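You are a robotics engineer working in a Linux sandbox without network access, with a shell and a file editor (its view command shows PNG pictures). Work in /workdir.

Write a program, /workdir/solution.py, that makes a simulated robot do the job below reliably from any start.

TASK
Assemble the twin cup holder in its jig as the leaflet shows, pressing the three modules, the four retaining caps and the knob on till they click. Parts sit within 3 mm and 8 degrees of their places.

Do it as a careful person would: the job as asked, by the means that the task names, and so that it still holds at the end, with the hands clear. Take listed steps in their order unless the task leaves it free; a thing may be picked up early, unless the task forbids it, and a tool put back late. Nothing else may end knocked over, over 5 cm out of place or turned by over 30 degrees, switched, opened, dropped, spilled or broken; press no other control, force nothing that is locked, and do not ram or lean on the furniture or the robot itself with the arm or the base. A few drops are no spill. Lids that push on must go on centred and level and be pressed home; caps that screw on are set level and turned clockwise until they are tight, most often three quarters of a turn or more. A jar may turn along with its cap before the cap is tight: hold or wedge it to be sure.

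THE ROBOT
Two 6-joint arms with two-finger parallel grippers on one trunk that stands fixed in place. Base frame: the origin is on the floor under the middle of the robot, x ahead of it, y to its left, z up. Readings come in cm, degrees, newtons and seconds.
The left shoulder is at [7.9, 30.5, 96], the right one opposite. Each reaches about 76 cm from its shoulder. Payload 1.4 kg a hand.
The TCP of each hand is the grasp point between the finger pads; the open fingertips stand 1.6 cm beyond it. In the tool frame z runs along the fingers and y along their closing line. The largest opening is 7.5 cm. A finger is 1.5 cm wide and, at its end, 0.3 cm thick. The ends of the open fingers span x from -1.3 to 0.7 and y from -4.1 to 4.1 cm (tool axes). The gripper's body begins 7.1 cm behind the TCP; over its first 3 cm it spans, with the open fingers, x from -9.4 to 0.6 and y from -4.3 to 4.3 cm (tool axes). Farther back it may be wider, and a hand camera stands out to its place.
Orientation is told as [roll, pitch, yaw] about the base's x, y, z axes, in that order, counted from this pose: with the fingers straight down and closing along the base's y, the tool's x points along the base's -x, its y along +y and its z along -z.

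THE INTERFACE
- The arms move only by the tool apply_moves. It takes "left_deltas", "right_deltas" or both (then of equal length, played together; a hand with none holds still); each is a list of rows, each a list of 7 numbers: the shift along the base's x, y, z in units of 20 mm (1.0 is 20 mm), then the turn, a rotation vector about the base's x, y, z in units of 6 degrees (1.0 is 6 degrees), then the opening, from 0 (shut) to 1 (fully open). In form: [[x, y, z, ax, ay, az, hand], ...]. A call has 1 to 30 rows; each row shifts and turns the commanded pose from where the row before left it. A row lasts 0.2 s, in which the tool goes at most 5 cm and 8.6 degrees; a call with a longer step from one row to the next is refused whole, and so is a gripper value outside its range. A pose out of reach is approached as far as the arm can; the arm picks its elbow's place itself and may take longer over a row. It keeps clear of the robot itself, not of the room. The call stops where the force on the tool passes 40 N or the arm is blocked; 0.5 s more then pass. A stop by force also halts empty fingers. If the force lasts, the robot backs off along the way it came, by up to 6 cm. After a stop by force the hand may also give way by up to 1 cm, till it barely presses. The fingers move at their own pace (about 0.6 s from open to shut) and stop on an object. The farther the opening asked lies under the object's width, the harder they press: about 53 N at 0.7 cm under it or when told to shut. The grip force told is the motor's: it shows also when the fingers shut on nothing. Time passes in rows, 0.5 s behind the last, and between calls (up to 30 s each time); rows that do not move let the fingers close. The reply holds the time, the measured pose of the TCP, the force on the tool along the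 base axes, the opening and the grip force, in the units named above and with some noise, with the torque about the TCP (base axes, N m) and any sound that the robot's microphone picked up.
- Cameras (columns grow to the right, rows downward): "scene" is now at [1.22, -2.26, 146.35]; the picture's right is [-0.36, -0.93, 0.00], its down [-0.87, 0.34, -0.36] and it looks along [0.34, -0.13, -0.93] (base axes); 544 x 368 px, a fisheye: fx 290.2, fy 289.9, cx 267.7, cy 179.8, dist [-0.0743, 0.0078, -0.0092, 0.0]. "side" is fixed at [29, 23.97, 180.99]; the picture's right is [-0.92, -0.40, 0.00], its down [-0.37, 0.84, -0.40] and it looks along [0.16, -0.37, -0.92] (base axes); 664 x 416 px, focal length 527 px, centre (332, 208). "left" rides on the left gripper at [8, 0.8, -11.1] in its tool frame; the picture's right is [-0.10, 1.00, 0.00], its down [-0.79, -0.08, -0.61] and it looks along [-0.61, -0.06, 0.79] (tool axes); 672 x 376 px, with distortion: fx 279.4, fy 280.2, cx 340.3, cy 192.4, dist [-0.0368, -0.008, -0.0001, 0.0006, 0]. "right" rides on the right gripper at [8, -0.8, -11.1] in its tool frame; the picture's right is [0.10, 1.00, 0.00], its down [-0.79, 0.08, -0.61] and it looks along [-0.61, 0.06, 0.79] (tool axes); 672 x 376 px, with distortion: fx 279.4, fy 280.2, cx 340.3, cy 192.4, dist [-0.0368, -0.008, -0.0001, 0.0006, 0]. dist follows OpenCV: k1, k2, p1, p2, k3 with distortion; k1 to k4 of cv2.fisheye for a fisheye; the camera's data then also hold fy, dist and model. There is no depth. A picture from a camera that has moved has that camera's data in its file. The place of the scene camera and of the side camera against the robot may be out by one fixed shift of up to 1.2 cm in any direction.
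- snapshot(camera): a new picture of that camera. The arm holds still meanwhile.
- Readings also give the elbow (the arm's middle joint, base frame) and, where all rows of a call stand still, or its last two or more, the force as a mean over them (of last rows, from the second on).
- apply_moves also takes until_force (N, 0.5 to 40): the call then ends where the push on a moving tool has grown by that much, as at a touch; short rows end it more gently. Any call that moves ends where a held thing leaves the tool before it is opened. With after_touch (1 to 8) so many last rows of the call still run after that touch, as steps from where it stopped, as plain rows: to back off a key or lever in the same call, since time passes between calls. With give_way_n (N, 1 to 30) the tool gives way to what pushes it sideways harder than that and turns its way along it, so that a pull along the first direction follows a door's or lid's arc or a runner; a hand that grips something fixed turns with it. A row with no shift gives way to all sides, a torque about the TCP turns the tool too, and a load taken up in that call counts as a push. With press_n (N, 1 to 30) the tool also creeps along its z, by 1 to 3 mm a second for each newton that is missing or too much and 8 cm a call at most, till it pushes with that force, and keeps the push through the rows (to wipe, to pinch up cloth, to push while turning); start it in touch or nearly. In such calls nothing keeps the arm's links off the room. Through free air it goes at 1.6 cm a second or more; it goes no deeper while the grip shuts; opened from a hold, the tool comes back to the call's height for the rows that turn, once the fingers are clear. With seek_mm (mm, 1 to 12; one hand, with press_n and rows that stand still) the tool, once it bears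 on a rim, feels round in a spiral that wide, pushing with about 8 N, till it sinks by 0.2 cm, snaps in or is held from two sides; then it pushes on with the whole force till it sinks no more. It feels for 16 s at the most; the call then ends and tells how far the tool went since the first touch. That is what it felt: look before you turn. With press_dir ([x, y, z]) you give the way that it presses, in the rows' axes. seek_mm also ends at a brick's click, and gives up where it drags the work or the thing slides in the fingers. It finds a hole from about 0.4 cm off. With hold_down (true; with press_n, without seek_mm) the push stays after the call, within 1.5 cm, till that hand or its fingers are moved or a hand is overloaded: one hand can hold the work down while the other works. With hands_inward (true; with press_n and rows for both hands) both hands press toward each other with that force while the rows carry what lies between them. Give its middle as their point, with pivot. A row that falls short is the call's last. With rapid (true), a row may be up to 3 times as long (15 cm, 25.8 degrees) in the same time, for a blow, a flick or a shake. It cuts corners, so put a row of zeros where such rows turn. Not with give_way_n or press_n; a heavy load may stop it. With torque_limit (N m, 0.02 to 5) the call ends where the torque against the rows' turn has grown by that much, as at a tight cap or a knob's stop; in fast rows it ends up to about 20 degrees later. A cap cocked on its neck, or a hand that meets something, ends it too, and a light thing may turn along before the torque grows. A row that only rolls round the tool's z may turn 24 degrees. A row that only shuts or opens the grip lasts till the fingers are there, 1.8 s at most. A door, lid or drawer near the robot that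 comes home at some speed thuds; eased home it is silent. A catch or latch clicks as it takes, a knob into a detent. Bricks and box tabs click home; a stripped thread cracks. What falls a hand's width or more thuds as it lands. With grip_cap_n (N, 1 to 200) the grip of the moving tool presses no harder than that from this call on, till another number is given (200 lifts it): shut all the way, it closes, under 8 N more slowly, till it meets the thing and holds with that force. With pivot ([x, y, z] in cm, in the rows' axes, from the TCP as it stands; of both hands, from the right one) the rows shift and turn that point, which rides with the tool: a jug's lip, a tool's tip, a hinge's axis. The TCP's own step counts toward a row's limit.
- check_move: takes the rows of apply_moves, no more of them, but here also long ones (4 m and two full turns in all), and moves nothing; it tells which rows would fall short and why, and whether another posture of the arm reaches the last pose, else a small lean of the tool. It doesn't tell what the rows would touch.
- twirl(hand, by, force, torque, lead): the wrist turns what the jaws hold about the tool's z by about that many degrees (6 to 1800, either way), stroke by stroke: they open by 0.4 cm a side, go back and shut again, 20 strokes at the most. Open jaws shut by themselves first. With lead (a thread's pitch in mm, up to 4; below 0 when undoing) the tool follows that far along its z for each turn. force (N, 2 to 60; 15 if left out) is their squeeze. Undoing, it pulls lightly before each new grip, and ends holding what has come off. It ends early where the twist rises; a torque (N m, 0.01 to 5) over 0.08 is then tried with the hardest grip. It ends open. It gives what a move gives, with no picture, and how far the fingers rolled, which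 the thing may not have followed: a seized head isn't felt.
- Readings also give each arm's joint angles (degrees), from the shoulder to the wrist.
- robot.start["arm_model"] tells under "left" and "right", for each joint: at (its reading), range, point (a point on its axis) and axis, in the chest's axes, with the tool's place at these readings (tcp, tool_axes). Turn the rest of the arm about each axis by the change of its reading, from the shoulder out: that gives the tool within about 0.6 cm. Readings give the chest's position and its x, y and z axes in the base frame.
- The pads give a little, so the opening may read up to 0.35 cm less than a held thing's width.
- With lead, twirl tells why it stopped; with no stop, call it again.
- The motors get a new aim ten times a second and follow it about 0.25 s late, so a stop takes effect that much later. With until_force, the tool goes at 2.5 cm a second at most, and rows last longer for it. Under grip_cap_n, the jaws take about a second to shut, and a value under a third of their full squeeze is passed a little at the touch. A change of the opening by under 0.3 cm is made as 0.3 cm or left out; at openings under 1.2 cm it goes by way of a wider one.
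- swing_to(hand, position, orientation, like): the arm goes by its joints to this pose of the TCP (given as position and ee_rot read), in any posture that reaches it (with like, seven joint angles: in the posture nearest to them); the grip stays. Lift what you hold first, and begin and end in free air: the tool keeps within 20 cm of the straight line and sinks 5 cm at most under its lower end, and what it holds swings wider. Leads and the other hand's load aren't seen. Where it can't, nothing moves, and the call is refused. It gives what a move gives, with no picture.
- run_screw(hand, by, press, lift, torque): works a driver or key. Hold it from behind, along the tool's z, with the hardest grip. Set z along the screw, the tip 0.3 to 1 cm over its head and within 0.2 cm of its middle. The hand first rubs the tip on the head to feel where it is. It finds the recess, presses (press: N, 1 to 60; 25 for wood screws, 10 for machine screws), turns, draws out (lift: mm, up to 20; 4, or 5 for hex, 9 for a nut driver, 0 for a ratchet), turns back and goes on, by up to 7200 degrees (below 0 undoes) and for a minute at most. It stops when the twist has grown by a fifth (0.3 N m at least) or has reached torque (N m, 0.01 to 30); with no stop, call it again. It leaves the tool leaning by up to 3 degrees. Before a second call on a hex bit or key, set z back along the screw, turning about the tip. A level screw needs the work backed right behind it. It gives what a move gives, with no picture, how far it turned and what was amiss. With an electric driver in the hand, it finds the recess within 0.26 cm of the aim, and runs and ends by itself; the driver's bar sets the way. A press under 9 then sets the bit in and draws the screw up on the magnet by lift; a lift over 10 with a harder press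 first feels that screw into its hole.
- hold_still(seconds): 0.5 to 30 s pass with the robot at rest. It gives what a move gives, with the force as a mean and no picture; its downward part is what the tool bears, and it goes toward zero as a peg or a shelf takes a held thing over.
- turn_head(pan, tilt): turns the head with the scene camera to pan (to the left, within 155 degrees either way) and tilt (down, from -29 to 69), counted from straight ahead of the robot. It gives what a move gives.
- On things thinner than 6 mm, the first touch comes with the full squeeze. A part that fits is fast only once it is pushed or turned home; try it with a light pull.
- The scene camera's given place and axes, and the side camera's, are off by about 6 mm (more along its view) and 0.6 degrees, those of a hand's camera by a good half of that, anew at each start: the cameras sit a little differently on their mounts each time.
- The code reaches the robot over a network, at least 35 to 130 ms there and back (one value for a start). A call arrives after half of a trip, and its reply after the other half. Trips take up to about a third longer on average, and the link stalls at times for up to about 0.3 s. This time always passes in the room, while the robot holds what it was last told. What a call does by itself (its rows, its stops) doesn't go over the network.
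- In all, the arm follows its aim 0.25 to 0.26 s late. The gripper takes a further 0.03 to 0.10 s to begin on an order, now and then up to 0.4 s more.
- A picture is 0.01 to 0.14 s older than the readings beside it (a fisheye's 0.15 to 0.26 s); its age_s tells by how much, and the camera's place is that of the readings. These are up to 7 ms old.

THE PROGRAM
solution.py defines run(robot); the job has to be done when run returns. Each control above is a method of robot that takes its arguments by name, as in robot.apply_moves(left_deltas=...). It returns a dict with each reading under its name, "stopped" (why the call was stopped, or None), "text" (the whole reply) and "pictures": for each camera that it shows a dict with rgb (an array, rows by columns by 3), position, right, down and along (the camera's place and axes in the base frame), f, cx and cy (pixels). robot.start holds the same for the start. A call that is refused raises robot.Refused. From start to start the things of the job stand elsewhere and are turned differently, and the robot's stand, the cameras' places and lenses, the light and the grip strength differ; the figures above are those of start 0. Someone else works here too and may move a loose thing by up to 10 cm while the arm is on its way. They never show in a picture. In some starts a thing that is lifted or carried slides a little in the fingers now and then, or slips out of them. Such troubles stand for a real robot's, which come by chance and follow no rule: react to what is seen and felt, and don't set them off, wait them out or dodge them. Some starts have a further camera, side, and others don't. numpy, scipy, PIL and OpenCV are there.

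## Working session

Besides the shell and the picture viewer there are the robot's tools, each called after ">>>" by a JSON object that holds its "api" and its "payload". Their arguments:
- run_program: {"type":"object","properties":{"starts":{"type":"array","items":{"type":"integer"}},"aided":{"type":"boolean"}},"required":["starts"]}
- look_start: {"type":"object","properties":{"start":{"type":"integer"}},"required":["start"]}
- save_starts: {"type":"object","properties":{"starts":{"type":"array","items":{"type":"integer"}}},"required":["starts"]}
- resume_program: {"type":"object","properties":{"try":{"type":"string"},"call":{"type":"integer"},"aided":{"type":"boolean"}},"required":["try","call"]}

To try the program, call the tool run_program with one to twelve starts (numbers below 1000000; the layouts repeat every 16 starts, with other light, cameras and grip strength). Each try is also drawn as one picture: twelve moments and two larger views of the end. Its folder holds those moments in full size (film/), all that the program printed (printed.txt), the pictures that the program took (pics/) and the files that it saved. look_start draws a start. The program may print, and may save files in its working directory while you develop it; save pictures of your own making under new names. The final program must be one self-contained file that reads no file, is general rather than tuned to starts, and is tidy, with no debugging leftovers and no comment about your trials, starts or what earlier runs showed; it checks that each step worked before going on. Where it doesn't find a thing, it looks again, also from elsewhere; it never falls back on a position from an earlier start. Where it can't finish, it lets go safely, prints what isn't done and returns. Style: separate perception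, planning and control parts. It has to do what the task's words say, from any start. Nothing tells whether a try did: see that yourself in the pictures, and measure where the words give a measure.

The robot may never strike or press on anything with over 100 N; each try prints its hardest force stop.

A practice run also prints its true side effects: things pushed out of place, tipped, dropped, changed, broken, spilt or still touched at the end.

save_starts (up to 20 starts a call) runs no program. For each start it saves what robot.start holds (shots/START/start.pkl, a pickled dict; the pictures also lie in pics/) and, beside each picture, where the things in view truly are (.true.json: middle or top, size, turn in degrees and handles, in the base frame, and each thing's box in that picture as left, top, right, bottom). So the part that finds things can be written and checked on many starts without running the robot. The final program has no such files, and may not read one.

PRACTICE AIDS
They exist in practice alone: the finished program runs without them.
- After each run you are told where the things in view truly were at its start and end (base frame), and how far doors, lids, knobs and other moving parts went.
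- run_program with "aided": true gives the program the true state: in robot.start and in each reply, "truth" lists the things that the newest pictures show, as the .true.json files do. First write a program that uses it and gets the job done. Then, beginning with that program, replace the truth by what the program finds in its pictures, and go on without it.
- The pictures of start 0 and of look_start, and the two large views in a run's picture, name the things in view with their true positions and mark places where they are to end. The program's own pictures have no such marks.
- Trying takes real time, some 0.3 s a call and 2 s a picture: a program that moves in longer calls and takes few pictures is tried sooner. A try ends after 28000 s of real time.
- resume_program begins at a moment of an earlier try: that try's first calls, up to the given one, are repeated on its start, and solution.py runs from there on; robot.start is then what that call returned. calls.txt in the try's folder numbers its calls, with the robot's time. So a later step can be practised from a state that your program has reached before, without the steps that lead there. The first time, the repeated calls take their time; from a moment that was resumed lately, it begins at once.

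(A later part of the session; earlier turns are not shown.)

```bash
cd /workdir/dev; cat src/90_job.py src/85_handle.py
```

```text
# ======================================================================================
# The job
# ======================================================================================

class Job:
    """Works through the leaflet."""

    MOVES_PER_PART = 14

    def __init__(self, robot):
        arms = {hand: Arm(robot, hand) for hand in HANDS}
        for arm in arms.values():
            arm.take_over()
        self.world = World(find_housing(robot, arms))
        self.hands, self.watcher = Hands(arms, self.world), Watcher(self.world)
        self.scout = Scout(self.hands, self.watcher)
        self.handler = Handler(self.hands, self.watcher, self.scout)

    def _next_part(self, kind):
        """The loose part of a kind that lies best. One that has gone astray is searched for first."""
        world, place, self.handler.lost_at = self.world, self.handler.lost_at, None
        if world.missing(kind) and (place is not None or not world.loose(kind)):
            self.scout.search(kind, place)
        if not world.loose(kind):
            raise Impasse(f"a {kind.name} is nowhere to be seen")
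        return min(world.loose(kind),
                   key=lambda part: (not part.aloft, part.setbacks // 2, norm(part.middle - world.housing[:3, 3])))

    def fit_one(self, kind):
        """Brings one more part of a kind into the housing."""
        wanted, trouble = len(self.world.free_places(kind)) - 1, "it takes too many moves"
        for _ in range(self.MOVES_PER_PART):
            try:
                self.handler.advance(self._next_part(kind))
            except Setback as setback:
                log('SETBACK', repr(setback))  #dbg
                trouble = setback
            if len(self.world.free_places(kind)) == wanted:
                return
        raise Impasse(f"a {kind.name} does not get into the housing ({trouble})")

    def assemble(self):
        self.scout.take_stock()
        for kind in KINDS.values():
            while self.world.free_places(kind):
                self.fit_one(kind)

    def remaining(self):
        return ", ".join(f"{count} x {kind.name}" for kind in KINDS.values()
                         if (count := len(self.world.free_places(kind))))

    def withdraw(self):
        """Takes both hands clear of the work."""
        for _ in range(3):
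            with suppress(Halted):
                self.hands.park()


def run(robot):
    try:
        job = Job(robot)
    except (Impasse, Setback) as trouble:
        print(f"Nothing is assembled: {trouble}.")
        return
    try:
        job.assemble()
        print("The cup holder is assembled.")
    except Impasse as trouble:
        print(f"Not finished: {trouble}. Still to be fitted: {job.remaining()}.")
    job.withdraw()
# ======================================================================================
# Control: handling the parts
# ======================================================================================

class Handler:
    """Brings loose parts into the housing, move by move, and checks each move."""

    def __init__(self, hands, watcher, scout):
        self.hands, self.watcher, self.scout, self.world = hands, watcher, scout, hands.world
        self.lost_at = None     # where a part that is missing was last known to be
        self.trying = None      # the hand and the tool pose of the step in hand

    def _lose(self, part, place):
        """Forgets where a part is, so that it is searched for."""
        self.world.parts.remove(part)
        self.lost_at = place
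        return Setback(f"a {part.kind.name} is not where it should be")

    def _doubt(self, part):
        """Gives up the sighting of a part, which may have been a false one."""
        self.world.phantoms.append(part.middle)
        return self._lose(part, part.middle)

    def _locate(self, arm, part):
        """Finds a part anew with an arm's camera, if need be in a second picture."""
        if not self.watcher.locate(arm, part):
            arm.settle()
            log('RELOOK')  #dbg
            if not self.watcher.locate(arm, part):
                raise self._doubt(part)

    def _plan(self, space, part):
        """The part's next move. If there is none, it looks whether the part truly lies as it was thought to."""
        move = plan_move(space, self.world, part)
        log('plan', part.kind.name, move.hand, 'drag' * (move.drag is not None), 'lean', round(lean_of(part.pose @ move.grasp)), round(lean_of(move.goal @ move.grasp)), 'cost', float(move.cost), 'place', move.place, move.release, 'pad', carry(move.grasp, PAD))  #dbg
        if move.cost < NEVER:
            return move
        if part.setbacks >= 3:
            raise self._doubt(part)
        if arm := self.hands.face(part.middle, 20, (0, 60, -60)[part.setbacks]):
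            self._locate(arm, part)
        raise Setback(f"a {part.kind.name} lies out of reach")

    def _approach(self, part):
        """Plans the part's next move and hovers over it, till the plan holds for what the hand sees there."""
        for _ in range(5):
            if part.kind.stud:
                self.scout.inspect(part)
            space = self.hands.space(part)
            move = self._plan(space, part)
            arm, planned, gripping = self.hands.arms[move.hand], part.pose @ move.grasp, move.drag is None
            opening, before = move.width + gripping * OPENING_MARGIN, part.pose
            hover = lifted(planned, max(HOVER, np.ptp(carry(before, part.kind.shape.vertices)[:, 2]) + 3) if gripping else 3.5)
            self.trying = arm.hand, planned
            hidden = space.blind(hover, carry(planned, PAD)) and self.hands.face(part.middle, 22, hands=[arm.hand])
            if not hidden:
                self.hands.travel(arm, hover, opening=opening)
            self._locate(arm, part)
            if part.kind.two_faced and part.certainty < 0.2:
                self.scout.inspect(part)
                continue
            change = gap(part.pose @ move.grasp, planned)
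            if not gripping:
                move.grasp = inverse(part.pose) @ shift(*change[:3]) @ planned
            cost = self.hands.space(part).cost(move.hand, (part.pose @ move.grasp)[None], opening)[0]
            if norm(change[:3]) < 1.5 and norm(change[3:]) < 12 and cost < NEVER:
                if hidden:
                    self.hands.travel(arm, hover, opening=opening)
                    self.watcher.anchor(arm, arm.look())
                return arm, move
        raise Setback(f"no grasp of a {part.kind.name} holds good")

    @staticmethod
    def _descend(arm, tool, point, pauses=(1.8,)):
        """Comes down on a pose from above, and pauses at some heights to aim a point on the tool."""
        for height in pauses:
            arm.slide(lifted(tool, height))
            arm.trim(shift(*point), lifted(tool, height) @ shift(*point), 0.2)
        arm.slide(tool, 0.15)
        short = carry(arm.tool, point)[2] - carry(tool, point)[2]
        if short > 0.25:
            arm.lower(point, short, 0.3)

    def _drag(self, arm, part, move):
        """Draws a part along stretch by stretch, harder where it sticks, and not on if the fingers slip off it."""
        start, way, length = part.pose @ move.grasp, unit(move.drag), norm(move.drag)
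        tip = TIP - np.sign(start[2, 1]) * Y_AXIS * move.width / 2
        weight, pull = move.weight, 1.0
        self._descend(arm, lifted(start, 0.3), tip)
        arm.lower(tip, 0.8, min(weight + 0.8, 2.0))
        start = lifted(start, (carry(arm.tool, tip) - carry(start, tip))[2])
        log(' on', move.weight, gap(arm.tool @ shift(*tip), part.pose @ move.grasp @ shift(*tip)))  #dbg
        for _ in range(10):
            before = carry(arm.tool, tip) - carry(start, tip)
            if before @ way > length - 0.4 or before[2] < -0.9:
                break
            stretch = min(length - before @ way, 2.0)
            tools = straight(arm.tool, shift(*way * (before @ way + stretch)) @ lifted(start, -0.06 * weight), 0.6)
            arm.push(arm.readings_for(tools), [weight * DOWN + pull * way] * len(tools), tip)
            log(' dragged', pull, gap(arm.tool @ shift(*tip), start @ shift(*tip)), move.drag)  #dbg
            if (carry(arm.tool, tip) - carry(start, tip) - before) @ way < stretch / 2:
                pull = min(pull + 1.5, 7.0)
        arm.relax()
        arm.rise(HOVER)
        lane = np.vstack([carry(part.pose, part.kind.shape.skin[::3]) + way * far for far in np.arange(0, length, 0.7)])
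        for other in self.world.loose():
            if other is not part and other.kind.shape.distance(carry(inverse(other.pose), lane)).min() < 0:
                self._lose(other, other.middle)
        self._lose(part, part.middle + 0.6 * move.drag)
        self.world.failures.append(self.trying)

    def _pick(self, arm, part, move):
        tool = part.pose @ move.grasp
        self._descend(arm, tool, PAD, (1.8, 1.1) if part.kind.flat else (1.8,))
        if part.kind.flat:
            arm.lower(PAD, max(arm.tool[2, 3] - tool[2, 3], 0) + 0.1, 0.7)
        log(' at', gap(tool @ shift(*PAD), arm.tool @ shift(*PAD)))  #dbg
        held = inverse(arm.tool) @ part.pose
        arm.set_grip(0)
        log(' grip', arm.width, move.width)  #dbg
        if abs(arm.width + 0.12 - move.width) > 0.3:
            arm.set_grip(move.width + OPENING_MARGIN)
            arm.rise(HOVER)
            raise Setback(f"the grip missed a {part.kind.name}")
        return Hold(arm, part, pinched(held, move.grasp), arm.width)

    @staticmethod
    def _release(hold):
        hold.part.pose = hold.now
        hold.arm.set_grip(hold.width + 0.1 + RELEASE_MARGIN)
        hold.arm.rise(HOVER)

    def _set_down(self, hold, goal):
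        arm, kind = hold.arm, hold.part.kind
        tool = goal @ inverse(hold.pose)
        self.hands.travel(arm, lifted(tool, 2.0), hold)
        arm.slide(tool, 0.15)
        arm.lower(hold.pose[:3, 3], hold.now[2, 3] - goal[2, 3] + 0.1, 0.5)
        log(' set', gap(hold.now, goal))  #dbg
        self._release(hold)
        hold.part.pose = settled(kind, hold.part.pose, carry(goal, kind.shape.vertices)[:, 2].min())
        if kind.stud and goal[2, 2] < 0.99:     # it may roll
            hold.part.certainty = 0.0

    def _put_back(self, hold, origin):
        """Ends a hold after a setback: the part goes back where it came from, unless it has left the fingers."""
        hold.pose = hold.first
        for _ in range(4):
            if hold.firm:
                with suppress(Halted):
                    self._set_down(hold, origin)
        if not hold.arm.grip:
            self._lose(hold.part, carry(hold.now, hold.part.kind.shape.centre))
            self._release(hold)

    def _poke(self, part, goal, forces):
        """Presses a part that sits in its place down with the fingertips; gives the arm that did it."""
        kind, space = part.kind, self.hands.space(part)
        body = kind.shape.prisms[0].vertices()
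        top = kind.shape.skin[np.abs(kind.shape.skin[:, 2] - body[:, 2].max()) < 0.05].mean(0)
        shaft, proud = kind.height - top[2], max(part.pose[2, 3] - goal[2, 3], 0)
        opening = 0.95 * (shaft > 0.5)
        cost, tool, hand = min(((*plan_poke(space, hand, carry(lifted(goal, 0.3), top), opening), hand) for hand in HANDS),
                               key=lambda option: option[0])
        if cost >= NEVER:
            raise Setback(f"a {kind.name} can't be pressed home")
        arm, tool = self.hands.arms[hand], lifted(tool, proud - 0.3)
        self.trying = hand, tool
        self.hands.travel(arm, lifted(tool, shaft + 1.5), opening=opening)
        self.watcher.anchor(arm, arm.look(), [(kind.shape, part.pose)], part)
        arm.trim(shift(*TIP_EDGE), lifted(tool, shaft + 0.5) @ shift(*TIP_EDGE), 0.1)
        if opening:
            arm.slide(arm.arc(tool, TIP_EDGE, 0.5), 0.1)
        arm.lower(TIP_EDGE, arm.tool[2, 3] - tool[2, 3] + 0.2, 1.0)
        arm.lower(TIP_EDGE, arm.tool[2, 3] - tool[2, 3] + proud + 0.1, 3.0)
        log(' poke', hand, cost, lean_of(tool), carry(inverse(goal) @ arm.tool, TIP_EDGE) - top)  #dbg
        off = carry(inverse(goal) @ arm.tool, TIP_EDGE) - top
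        if off[2] > -0.3 and norm(off[:2]) < 1.2:
            arm.press(TIP_EDGE, forces, carry(goal, top)[2])
        arm.rise(HOVER)
        return arm

    def _check(self, arm, part, place):
        """The step from its place of a part that was let go there. If need be it looks again from elsewhere."""
        step = self.watcher.in_place(arm, part, place) if arm else None
        for bearing in (0, 60, -60):
            if step is None and (arm := self.hands.face(part.middle, 18, bearing, -5)):
                step = self.watcher.in_place(arm, part, place)
        if step is None:
            raise self._lose(part, part.middle)
        return step

    def _seat(self, arm, part, place, clicks):
        """Sees that a part that sits in its place is home, and presses it there if not. Else it stays loose."""
        kind = part.kind
        goal = most_like(kind, self.world.housing @ kind.places[place], part.pose)
        proud, askew = (0.17, 2.5) if kind.name == "ring" else (0.2 if kind.clicks else 0.3, 6.0)
        for pokes in range(4):
            if kind.clicks and self.hands.clicks > clicks:
                break
            step = self._check(arm, part, place)
            part.pose = nudge(goal, step)
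            if step[2] < proud and norm(step[3:]) < askew and pokes >= 2 * kind.clicks:
                break
            if pokes == 3 or kind.name in ("ring", "bezel"):
                part.stuck = True
                raise Setback(f"a {kind.name} won't go home")
            arm = self._poke(part, goal, CLICK_FORCES if kind.clicks else (6,))
        part.pose, part.place = goal, place

    def _carry(self, arm, part, move):
        kind, clicks = part.kind, self.hands.clicks
        if move.place is not None:      # of the part's like turns, take the one that ends as its place is turned
            spin = inverse(move.goal) @ self.world.housing @ kind.places[move.place]
            part.pose, move.goal, move.grasp = part.pose @ spin, move.goal @ spin, inverse(spin) @ move.grasp
        hold, origin, part.stuck = self._pick(arm, part, move), part.pose, False
        try:
            arm.rise(4.0)
            if not self.watcher.in_hand(hold, arm.look(), 1.5) and kind.flat:
                raise Setback(f"a {kind.name} does not sit in the fingers as it should")
            if move.place is None:
                self._set_down(hold, move.goal)
                return
            self.trying = arm.hand, move.goal @ move.grasp
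            Fitter(hold, move, self.hands, self.watcher).insert()
            if kind.stud and self.hands.clicks == clicks:
                arm.press(hold.pose[:3, 3], CLICK_FORCES[:4], move.goal[2, 3])
            self._release(hold)
        except Setback:
            self._put_back(hold, origin)
            raise
        self._seat(arm, part, move.place, clicks)

    def advance(self, part):
        """Makes the next move on a part's way into the housing. What fails is tried another way next time."""
        self.trying, place = None, self.world.place_under(part)
        try:
            if place is not None and not part.stuck:
                self._seat(None, part, place, self.hands.clicks)
            else:
                arm, move = self._approach(part)
                (self._carry if move.drag is None else self._drag)(arm, part, move)
        except Setback:
            part.setbacks += 1
            part.certainty *= not part.kind.stud
            self.world.failures += filter(None, [self.trying])
            raise
```

```bash
cd /workdir/dev; cat src/63_drags.py src/58_survey.py src/55_world.py src/57_watch.py
```

```text
# ======================================================================================
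# Planning: drawing a part over the table to where it can be gripped
# ======================================================================================

DRAG_COST = 30.0
SHIFT_COST = {True: 5.0, False: 25.0}       # for flat parts, and for those that may tip over
FLANK_SLOPE = 0.2


def footholds(part, yaw):
    """Where a fingertip that points that way over the table can bear on a part, the farthest and best place first."""
    skin = carry(part.pose, part.kind.shape.skin)
    highest = skin[:, 2] > skin[:, 2].max() - 0.1
    centre = skin[highest].mean(0) * (1, 1, 0)
    along, across, heights = ((skin - centre) @ rot(2, yaw)).T
    under = np.abs(across) < 0.4
    reaches = (along[under].min() + 2.2 if part.kind.flat else along[highest].max() + 1.2) - 0.4 * np.arange(8)
    reaches = reaches[reaches > along[under].min() + 0.35]
    passed = reaches[:, None] - along[under]
    levels = np.where(passed > 0, heights[under] - FLANK_SLOPE * passed, 0).max(1)
    return centre + np.outer(reaches, rot(2, yaw) @ X_AXIS) + np.outer(levels, Z_AXIS)


def tips_over(skin, away):
    """Whether a body tips over rather than slides, if it is drawn by its top against a direction."""
    along, heights = skin @ away, skin[:, 2] - skin[:, 2].min()
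    return along[heights > heights.max() - 0.1].max() - along[heights < 0.05].min() < 0.42 * heights.max()


def plan_drag(space, part):
    """The best move that draws a part nearer. The hand lies on its side, which is how it reaches farthest."""
    skin, moves = carry(part.pose, part.kind.shape.skin), []
    for hand, swerve, length in itertools.product(HANDS, np.arange(-40, 41, 10), (9.0, 6.0)):
        away = part.middle - BASE[hand]
        yaw = np.arctan2(away[1], away[0]) / DEG + swerve
        away, points = rot(2, yaw) @ X_AXIS, footholds(part, yaw)
        leans, rolls, ranks, openings = (grid.ravel() for grid in np.meshgrid(
            np.arange(50, 76, 2.5), (-90, 90), np.arange(len(points)), (0.0, 3.5, MAX_OPENING)))
        axes = attitude(yaw, leans) @ rot(2, rolls)
        tips = TIP + np.outer(-np.sign(axes[:, 2, 1]) * (openings / 2 + 0.3), Y_AXIS) - 0.3 * X_AXIS
        tools = pose(axes, points[ranks] - (axes @ tips[..., None])[..., 0])
        way = np.outer(np.linspace(0, length, 5), -away)
        cost = np.max([space.cost(hand, shift(*step) @ tools, openings) for step in way], 0)
        cost += 0.8 * ranks + (leans - 50) / 10 + (9 - length) + (swerve / 30) ** 2
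        cost += 15 * (space.relief.height(skin[::5] + way[:, None], Relief.NEAR).max() > TABLE_Z + 0.1)
        body = carry(lifted(tools, TABLE_Z - skin[:, 2].max()), BODY_CLOUD) + way[:, None, None]    # after a slip
        cost += 8 * (space.relief.height(body, Relief.WIDE) > np.maximum(body[..., 2], TABLE_Z)).any((0, 2))
        best = cost.argmin()
        # A part that tips over is to fall toward the robot, so it is touched lightly; else its foot would shoot away.
        weight = min(0.3 + 0.7 * space.repeats(hand, tools[[best]]).sum(), 2.5) if tips_over(skin, away) else 2.5
        moves.append(Move(hand, inverse(part.pose) @ tools[best], openings[best], shift(*way[-1]) @ part.pose,
                          DRAG_COST + cost[best], drag=way[-1], weight=weight))
    return min(moves, key=lambda move: move.cost)


def draw_point(part, way):
    """Where shut fingers can draw a part along from: in a hole that lies in line with that way, else on its top."""
    line = part.middle + np.outer(np.arange(0, part.kind.shape.radius, 0.1), way)
    free = part.kind.shape.distance(carry(inverse(part.pose), line))
    hole = np.flatnonzero(free[:np.flatnonzero(np.r_[True, free < 0]).max()] > 1.0)
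    if len(hole):
        return np.r_[line[hole[-1], :2], TABLE_Z], 1.0
    skin = carry(part.pose, part.kind.shape.skin)
    return skin[skin[:, 2] > skin[:, 2].max() - 0.1].mean(0), 0.0


def plan_shift(router, part):
    """The best move that draws a part along with shut fingers to where it is easier to grip, or None."""
    space, kind = router.space, part.kind
    swerves, leans, rolls = (grid.ravel() for grid in np.meshgrid(
        np.arange(-40, 41, 20), np.arange(0, 61, 7.5), np.arange(-90, 91, 30)))
    skin, moves = carry(part.pose, kind.shape.skin[::5]), []
    for angle, hand in itertools.product(np.arange(0, 360, 90 if kind.name == "bezel" else 45), HANDS):
        way = rot(2, angle + heading(part.pose) * kind.flat) @ X_AXIS
        point, slack = draw_point(part, way)
        away = point - BASE[hand]
        axes = attitude(np.arctan2(away[1], away[0]) / DEG + swerves, leans) @ rot(2, rolls)
        tools = pose(axes, point - axes @ TIP)
        tools[:, 2, 3] += point[2] - finger_points(tools, np.zeros(len(tools)))[..., 2].min(1)
        free = kind.shape.distance(finger_points(inverse(part.pose) @ tools, np.zeros(len(tools)))).min(1)
        cost = space.cost(hand, tools, 0.0) + (leans / 30) ** 2 + NEVER * (free < 0.3 * slack - 0.1)
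        for length in (1.5, 3.0, 4.5, 6.0, 7.5, 9.0):
            cost = np.maximum(cost, space.cost(hand, shift(*way * (length + slack)) @ tools, 0.0))
            heights = space.relief.height(skin + way * length, Relief.TIGHT)
            if cost.min() >= NEVER or heights.max() > TABLE_Z + 0.1 or router.world.room(skin + way * length).min() < 1:
                break
            moves.append(Move(hand, inverse(part.pose) @ tools[cost.argmin()], 0.0, shift(*way * length) @ part.pose,
                              cost.min() + 0.2 * length + 4 * (not slack), drag=way * (length + slack),
                              weight=0.2 if slack else 2.5))
    if not moves:
        return None
    goals = np.array([move.goal for move in moves])
    shorts = np.array([shift(*-0.8 * unit(move.drag)) @ move.goal for move in moves])
    ease = np.minimum(router.ease(goals), NEVER) + np.minimum(router.ease(shorts), 30) / 4
    best = min(zip(moves, ease), key=lambda option: option[0].cost + option[1])[0]
    best.cost += SHIFT_COST[kind.flat] + router.first_move(best.goal).cost
    return best


def plan_move(space, world, part):
    """The next move on a part's best way into the housing."""
    router = Router(part.kind, space, world)
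    moves = [router.first_move(part.pose)]
    if moves[0].cost > SHIFT_COST[part.kind.flat] + 12 and not part.aloft:
        moves.append(plan_shift(router, part))
    if moves[0].cost > DRAG_COST and min(norm(part.middle[:2] - BASE[hand][:2]) for hand in HANDS) > 58:
        moves.append(plan_drag(space, part))
    return min(filter(None, moves), key=lambda move: move.cost)


# ======================================================================================
# Perception: the survey of the bench
# ======================================================================================

def overlap(kind, where, part):
    """Whether a part of that kind, at that pose, would lie within a known part or be that part itself."""
    if kind is part.kind and norm(carry(where, kind.shape.centre) - part.middle) < 2.0:
        return True
    points = carry(inverse(part.pose) @ where, kind.shape.skin - 0.1 * kind.shape.skin_normals)
    return (part.kind.shape.distance(points) < 0.15).mean() > 0.2


class Survey:
    """Finds loose parts on the table in several pictures, each taken of one spot of the bench."""

    REACH = 11.5

    def __init__(self, world):
        self.world, self.views = world, []

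    def add(self, picture, spot):
        self.views.append((Finder(picture, self.world.fixed()), spot))

    def _sightings(self, kind, tumbled):
        return [s for finder, spot in self.views for s in finder.find(kind, spot, self.REACH, tumbled)
                if self.world.room(s.middle) > -0.3 and not self.world.in_jig(s.middle)]

    @staticmethod
    def _at_rest(sighting):
        return settled(sighting.kind, sighting.fit.pose)

    def _merit(self, sighting):
        """How well the best placed pictures bear out a sighting; less, if one there came to nothing before."""
        kind, scores = sighting.kind, [sighting.score]
        near = sorted((finder for finder, _ in self.views), key=lambda finder: norm(finder.eye - sighting.middle))
        for finder in near:
            if len(scores) < 4 and finder.sees(kind, sighting.fit.pose):
                scores.append(finder.judge(kind, sighting.fit.pose, spread((1, 1, 0.2), (0.5, 0.5, 5)), 0.8).score)
        merit = np.mean(sorted(scores)[-3:]) * (0.85 + 0.05 * min(len(scores), 3))
        refuted = sum(norm(place - sighting.middle) < 2.0 for place in self.world.phantoms)
        return min(merit, 0.4 + (merit - 0.4) / 2 ** refuted)

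    def candidates(self, kind, tumbled=False):
        """The separate sightings of a kind that other pictures bear out, the best first."""
        sightings = sorted(self._sightings(kind, tumbled),
                           key=lambda s: s.distance / 150 - s.score - 0.2 * min(s.margin, 0.3))
        separate = []
        for sighting in sightings:
            if all(norm(sighting.middle - s.middle) > 1.0 + 0.5 * kind.shape.radius for s in separate):
                separate.append(sighting)
        for sighting in separate:
            sighting.score = self._merit(sighting)
        return sorted(separate, key=lambda s: -s.score)

    def complete(self, kind, tumbled=False, floor=0.4):
        """Adds the missing parts of a kind to the world, as far as the pictures show them."""
        world = self.world
        if world.missing(kind):
            for sighting in self.candidates(kind, tumbled):
                log('  cand', kind.name, sighting.score, sighting.margin, carry(inverse(world.housing), sighting.middle), any(overlap(kind, sighting.fit.pose, part) for part in world.parts))  #dbg
                if world.missing(kind) and sighting.score > floor and not any(
                        overlap(kind, sighting.fit.pose, part) for part in world.parts):
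                    world.parts.append(Part(kind, self._at_rest(sighting), min(sighting.margin, 0.3)))
        return not world.missing(kind)


class HousingSurvey(Survey):
    """Finds loose parts that have come to lie on or in the housing."""

    def _sightings(self, kind, tumbled):
        world = self.world
        places = [world.housing @ kind.places[place] for place in world.free_places(kind)]
        return [s for finder, _ in self.views for s in finder.find_aloft(kind, places, world.shelves())
                if world.bears(kind, s.fit.pose)]

    @staticmethod
    def _at_rest(sighting):
        return sighting.fit.pose


# ======================================================================================
# Perception: what is known of the job
# ======================================================================================

@dataclass(eq=False)
class Part:
    kind: Kind
    pose: np.ndarray
    certainty: float = 0.0  # how sure it is which way round it lies, from 0 to 1
    place: int = None       # the index of its place in the housing, once it is there
    setbacks: int = 0
    stuck: bool = False     # whether it sits in its place but has to come out again

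    @property
    def middle(self):
        return carry(self.pose, self.kind.shape.centre)

    @property
    def aloft(self):
        """Whether it lies on or in the housing rather than on the table."""
        return carry(self.pose, self.kind.shape.vertices)[:, 2].min() > TABLE_Z + 0.6


class World:
    """The housing's pose and the parts found so far."""

    def __init__(self, housing):
        self.housing, self.parts = housing, []
        self.failures = []      # (hand, tool pose) pairs from which something went wrong
        self.phantoms = []      # places where a part was thought to lie, but wasn't found

    def bodies(self, without=None):
        return [(HOUSING, self.housing)] + [(p.kind.shape, p.pose) for p in self.parts if p is not without]

    def fitted(self, without=None):
        """The parts in the housing that may hide some of its top face."""
        return [(p.kind.shape, p.pose) for p in self.parts
                if p.place is not None and p is not without and p.kind.name != "mat"]

    def fixed(self):
        return [(HOUSING, self.housing), *self.fitted()]

    def cover(self, without=None):
        """The bezel, once it is fitted."""
        return next((p for p in self.parts if p.kind.name == "bezel" and p.place is not None and p is not without), None)

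    def top_level(self):
        return self.cover().pose[2, 3] + self.cover().kind.height if self.cover() else HOUSING_TOP

    def shelves(self):
        """The middle and the reach of each level face of the housing on which a dropped part may lie."""
        wells = [(carry(self.housing, (x, 0, height - WELL_DEPTH)), WELL_RADIUS)
                 for x in (-WELL_X, WELL_X) for height in (0, KINDS["mat"].height)]
        return wells + [(np.r_[self.housing[:2, 3], self.top_level() + height], 12.0) for height in (0, 0.8)]

    def bears(self, kind, where):
        """Whether a part at that pose would rest on the housing or on what is fitted, neither sunk nor afloat."""
        points = carry(where, kind.shape.skin)
        free = np.min([shape.distance(carry(inverse(there), points)) for shape, there in self.fixed()], 0)
        return free.min() < 0.7 and (free < -0.6).mean() < 0.05

    def loose(self, kind=None):
        return [p for p in self.parts if p.place is None and kind in (None, p.kind)]

    def room(self, points):
        """How far points lie within this job's stretch of the bench, as seen from above."""
        x, y, _ = carry(inverse(self.housing), points).T
        outside = [np.max([x0 - x, x - x1, y0 - y, y - y1], 0) for x0, x1, y0, y1, _ in FURNITURE]
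        return np.min([y - BENCH_FRONT, BENCH_BACK - y, *outside], 0)

    def into_leaflet(self, points):
        """How far points reach into the space that the leaflet may take up."""
        left, right, foot, lean = LEAFLET_ZONE
        x, y, z = np.moveaxis(carry(inverse(self.housing), points), -1, 0)
        behind = y + 1.0 - foot - (z + HOUSING_TOP - TABLE_Z) * np.tan(lean * DEG)
        return np.maximum(np.min([behind, x - left, right - x], 0), 0)

    def in_jig(self, point):
        return (np.abs(carry(inverse(self.housing), point)[:2]) < np.add(JIG_PLATE, 0.2)).all()

    def missing(self, kind):
        return len(kind.places) - sum(part.kind is kind for part in self.parts)

    def free_places(self, kind):
        taken = {p.place for p in self.parts if p.kind is kind}
        return [k for k in range(len(kind.places)) if k not in taken]

    def place_under(self, part):
        """The index of the free place in which a loose part sits, home or not, else None."""
        for place in self.free_places(part.kind):
            goal = self.housing @ part.kind.places[place]
            step = part.pose[:3, 3] - goal[:3, 3]
            if norm(step[:2]) < 0.4 and step[2] < part.kind.entry - 0.2 and turn_between(part.kind, part.pose, goal) < 15:
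                return place
        return None


# ======================================================================================
# Perception: looking with a hand's camera
# ======================================================================================

@dataclass
class Hold:
    """A part in a hand, and its pose in the tool frame."""
    arm: "Arm"
    part: Part
    pose: np.ndarray
    width: float

    def __post_init__(self):
        self.first = self.pose

    def allows(self, where):
        """Whether the part can have slid to that pose in the fingers."""
        slide = gap(where @ inverse(self.first) @ shift(*PAD), shift(*PAD))
        return norm(slide[:3]) < 2.0 and (norm(slide[3:]) < 15 or not self.part.kind.flat)

    @property
    def now(self):
        return self.arm.tool @ self.pose

    @property
    def firm(self):
        return not self.arm.grip and self.arm.width > 0.5 * self.width


def most_like(kind, found, expected):
    """Of the poses that are alike for the part, the one nearest to the expected pose."""
    if not kind.folds:
        swing = np.cross(expected[:3, 2], found[:3, 2])
        return pose(turn(unit(swing) * np.arctan2(norm(swing), expected[:3, 2] @ found[:3, 2]) / DEG)
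                    @ expected[:3, :3], found[:3, 3]) if expected[:3, 2] @ found[:3, 2] > -0.9 else found
    alike = found @ kind.symmetries
    return alike[np.einsum("sij,ij->s", alike[:, :3, :3], expected[:3, :3]).argmax()]


class Watcher:
    """Keeps the world, the holds and the calibrations in step with what the hands' cameras show."""

    def __init__(self, world):
        self.world = world

    def anchor(self, arm, picture, hiders=(), without=None, doubt=0.3):
        """Places the arm and its picture against the housing, or against the bezel once that covers it."""
        world = self.world
        cover = world.cover(without)
        hiders = list(hiders) + [body for body in world.fitted(without) if body[0] is not KINDS["bezel"].shape]
        shape, truth = (cover.kind.shape, cover.pose) if cover else (HOUSING, world.housing)
        if len(edges_in_view(picture, shape, truth)) < 150 or unit(picture.pose[:3, 3] - truth[:3, 3])[2] < 0.15:
            return False
        if cover:
            starts = truth, Finder(picture).aligned(cover.kind, truth, 1.0)[1]
            fit = max((fit_edges(picture, shape, start, spread(0.6, 1.0), hiders) for start in starts),
                      key=lambda f: f.support)
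        else:
            fit = fit_housing(picture, truth, doubt, hiders)
        log('  anchor', dump('anchor', picture, ('bezel' if cover else 'H', fit.pose)), fit.support, fit.count, gap(fit.pose, truth))  #dbg
        foreseen = norm(gap(fit.pose, truth)[:3]) < 0.5
        glimpse = foreseen and fit.count > 50 and fit.support > 0.75
        if not glimpse and (fit.count < 100 or fit.support < (0.45 if cover else 0.5 if foreseen else 0.65)):
            return False
        arm.calibration.learn(arm.q, arm.trend, picture, fit, truth)
        arm.place(picture)
        return True

    def in_hand(self, hold, picture, loose=1.0):
        """Refines a hold, and tells whether the picture shows the part in it."""
        tool, kind = hold.arm.tool, hold.part.kind
        finder, pinch = Finder(picture, [(HOUSING, self.world.housing)]), carry(tool, PAD)
        ray, about_pinch = unit(pinch - picture.pose[:3, 3]), lever(pinch - hold.now[:3, 3])

        def prior(shifts, turns, depth):
            """One view tells little of the depth, so that is held close to what it was."""
            along_ray = np.r_[ray, 0, 0, 0] / depth
            return about_pinch.T @ (spread(shifts, turns, tool[:3, :3]) + np.outer(along_ray, along_ray)) @ about_pinch

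        turns = np.array((2, 3, 2) if kind.flat else (0.15, 0.15, 0.15))
        best = finder.judge(kind, hold.now, prior(np.array([0.15, 0.03, 0.15]) * loose, turns * loose, 0.02), 0.35).fit
        if best.support < (0.6 if kind.name == "bezel" else 0.7) and (kind.flat or loose > 1):
            closing, up = tool[:3, 1], hold.now[:3, 2]
            if kind.flat:
                frame = pose(np.array([unit(np.cross(closing, up)), closing, up]).T, pinch)
                doubt = np.array([0.5, 0.05, 0.12, 4, 4, 1.3]) * min(loose, 1)
                slipped = finder.scattered(kind.shape, hold.now, frame, doubt, prior((0.4, 0.05, 0.4), (4, 5, 4), 0.3))
            else:
                slack = prior((0.3, 0.03, 0.3), 1.5 * turns, 0.02)
                slipped = max((finder.judge(kind, shift(*slide * np.cross(ray, closing)) @ hold.now, slack, 0.35).fit
                               for slide in (-0.9, -0.45, 0.45, 0.9)), key=lambda f: f.support * min(f.count, best.count + 20))
            log('  slipped', best.support, slipped.support)  #dbg
            if slipped.merit(best.count) > max(best.support + (0.08 if kind.flat else 0.15), 0.5):
                best = slipped
        found = inverse(tool) @ most_like(kind, best.pose, hold.now)
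        log('  held', dump('held', picture, (kind.name, best.pose)), best.support, best.count, gap(found, hold.pose))  #dbg
        shown = best.support > (0.45 if kind.flat else 0.35) and hold.allows(found)
        if shown:
            hold.pose = found
        return shown

    def over_housing(self, hold, loose=0.5, doubt=0.3):
        """Looks at the housing and the held part together, and tells of each whether it shows."""
        picture = hold.arm.look()
        anchored = self.anchor(hold.arm, picture, [(hold.part.kind.shape, hold.now)], hold.part, doubt)
        return anchored, self.in_hand(hold, picture, loose)

    def resting(self, hold, level):
        """Settles how far from the camera a held part is, while it rests on a surface of that level."""
        if self.over_housing(hold)[0]:
            ray = unit(hold.now[:3, 3] - carry(hold.arm.tool, hold.arm.calibration.camera()[:3, 3]))
            along = (level - hold.now[2, 3]) / min(ray[2], -0.25)
            log('  resting', along, ray[2])  #dbg
            if abs(along) < 1.2:
                hold.pose = inverse(hold.arm.tool) @ shift(*ray * along) @ hold.now

    @staticmethod
    def _believe(part, sighting, picture):
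        """Takes in a sighting of a loose part. A two-faced part is turned round only on the stronger evidence."""
        kind, where = part.kind, sighting.on_table(picture.pose[:3, 3])
        if kind.two_faced:
            axis = 1 if kind.flat else 2
            opposed = where[:3, axis] @ part.pose[:3, axis] < -0.5
            lead = part.certainty + sighting.margin * (-1 if opposed else 1)
            where = other_way(kind, where) if opposed and lead > 0 else where
            part.certainty = min(abs(lead), 1.0)
        elif kind.stud:
            part.certainty = 0.3 if sighting.score > 0.65 else part.certainty * (turn_between(kind, where, part.pose) < 45)
        part.pose = settled(kind, most_like(kind, where, part.pose))

    @staticmethod
    def _ground(arm, picture, sighting):
        """Corrects the arm's height by a part that is seen to rest on the table."""
        before, doubt = picture.pose, np.r_[sighting.depth_doubt(picture.pose[:3, 3]), 0, 0, 0]
        unsure = np.diag([3, 3, 0.03, 20, 20, 20]) ** 2 + np.outer(doubt, doubt)
        arm.calibration.learn(arm.q, arm.trend, picture, sighting.fit, settled(sighting.kind, sighting.fit.pose), unsure)
        arm.place(picture)
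        sighting.fit.pose = picture.pose @ inverse(before) @ sighting.fit.pose

    def locate(self, arm, part):
        """Finds a loose part anew near where it should lie, and its neighbours with it."""
        world, kind, picture = self.world, part.kind, arm.look()
        anchored = self.anchor(arm, picture, [(p.kind.shape, p.pose) for p in world.loose()])
        finder, others = Finder(picture, world.bodies(part)), [p for p in world.parts if p is not part]
        if part.aloft:
            sighting = finder.nearby(kind, part.pose)
            log('  locate aloft', kind.name, dump('locate', picture, (kind.name, sighting.fit.pose)), sighting.fit.support, gap(sighting.fit.pose, part.pose))  #dbg
            part.pose = most_like(kind, sighting.fit.pose, part.pose)
            return sighting.sound
        found = [finder.on_table(kind, [part.pose, finder.aligned(kind, part.pose, 1.5)[1]]),
                 *finder.find(kind, part.middle, 3.0)]
        if kind.stud and part.certainty >= 0.2 and abs(part.pose[2, 2]) < 0.5:
            found[0].score += 0.2       # seen from above, the flanks of one that lies on its side barely show
        if max(s.score for s in found) < 0.7:
            found += finder.find(kind, part.middle, 4.0, tumbled=True)
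        best = max((s for s in found if not any(overlap(kind, s.fit.pose, p) for p in others)),
                   key=lambda s: s.score, default=None)
        if best: log('  locate', kind.name, dump('locate', picture, (kind.name, best.fit.pose)), 'A' * anchored, best.score, best.margin, part.certainty, gap(most_like(kind, best.fit.pose, part.pose), part.pose))  #dbg
        if best is None or best.score < 0.5:
            return False
        if not anchored:
            self._ground(arm, picture, best)
        drift = shift(*best.middle - part.middle)
        self._believe(part, best, picture)
        for other in world.loose():
            if other is not part and not other.aloft and norm(other.middle - part.middle) < 9 + other.kind.shape.radius:
                finder.hiders = world.bodies(other)
                sighting = finder.on_table(other.kind, [other.pose, drift @ other.pose], reach=0.6)
                if sighting.score > 0.65 and norm(sighting.middle - other.middle) < 2:
                    self._believe(other, sighting, picture)
        return True

    def in_place(self, arm, part, place):
        """The step from its place of a part that shows there, else None."""
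        picture, kind = arm.look(), part.kind
        self.anchor(arm, picture, [(kind.shape, part.pose)], part)
        goal = most_like(kind, self.world.housing @ kind.places[place], part.pose)
        finder = Finder(picture, [(HOUSING, self.world.housing), *self.world.fitted(part)])
        prior = spread((0.15, 0.15, 0.5), (2, 2, 3)) if kind.flat else spread((0.04, 0.04, 0.5), 1.0)
        best = max((finder.judge(kind, lifted(goal, height), prior, 0.2)
                    for height in np.arange(0, min(kind.entry, 1.7) + 0.1, 0.4)), key=lambda s: s.fit.support)
        step = gap(most_like(kind, best.fit.pose, goal), goal)
        log('  placed', dump('placed', picture, (kind.name, best.fit.pose)), best.score, best.fit.support, best.fit.count, step)  #dbg
        return step if best.sound and norm(step[:2]) < 0.4 and step[2] > -0.6 else None
```

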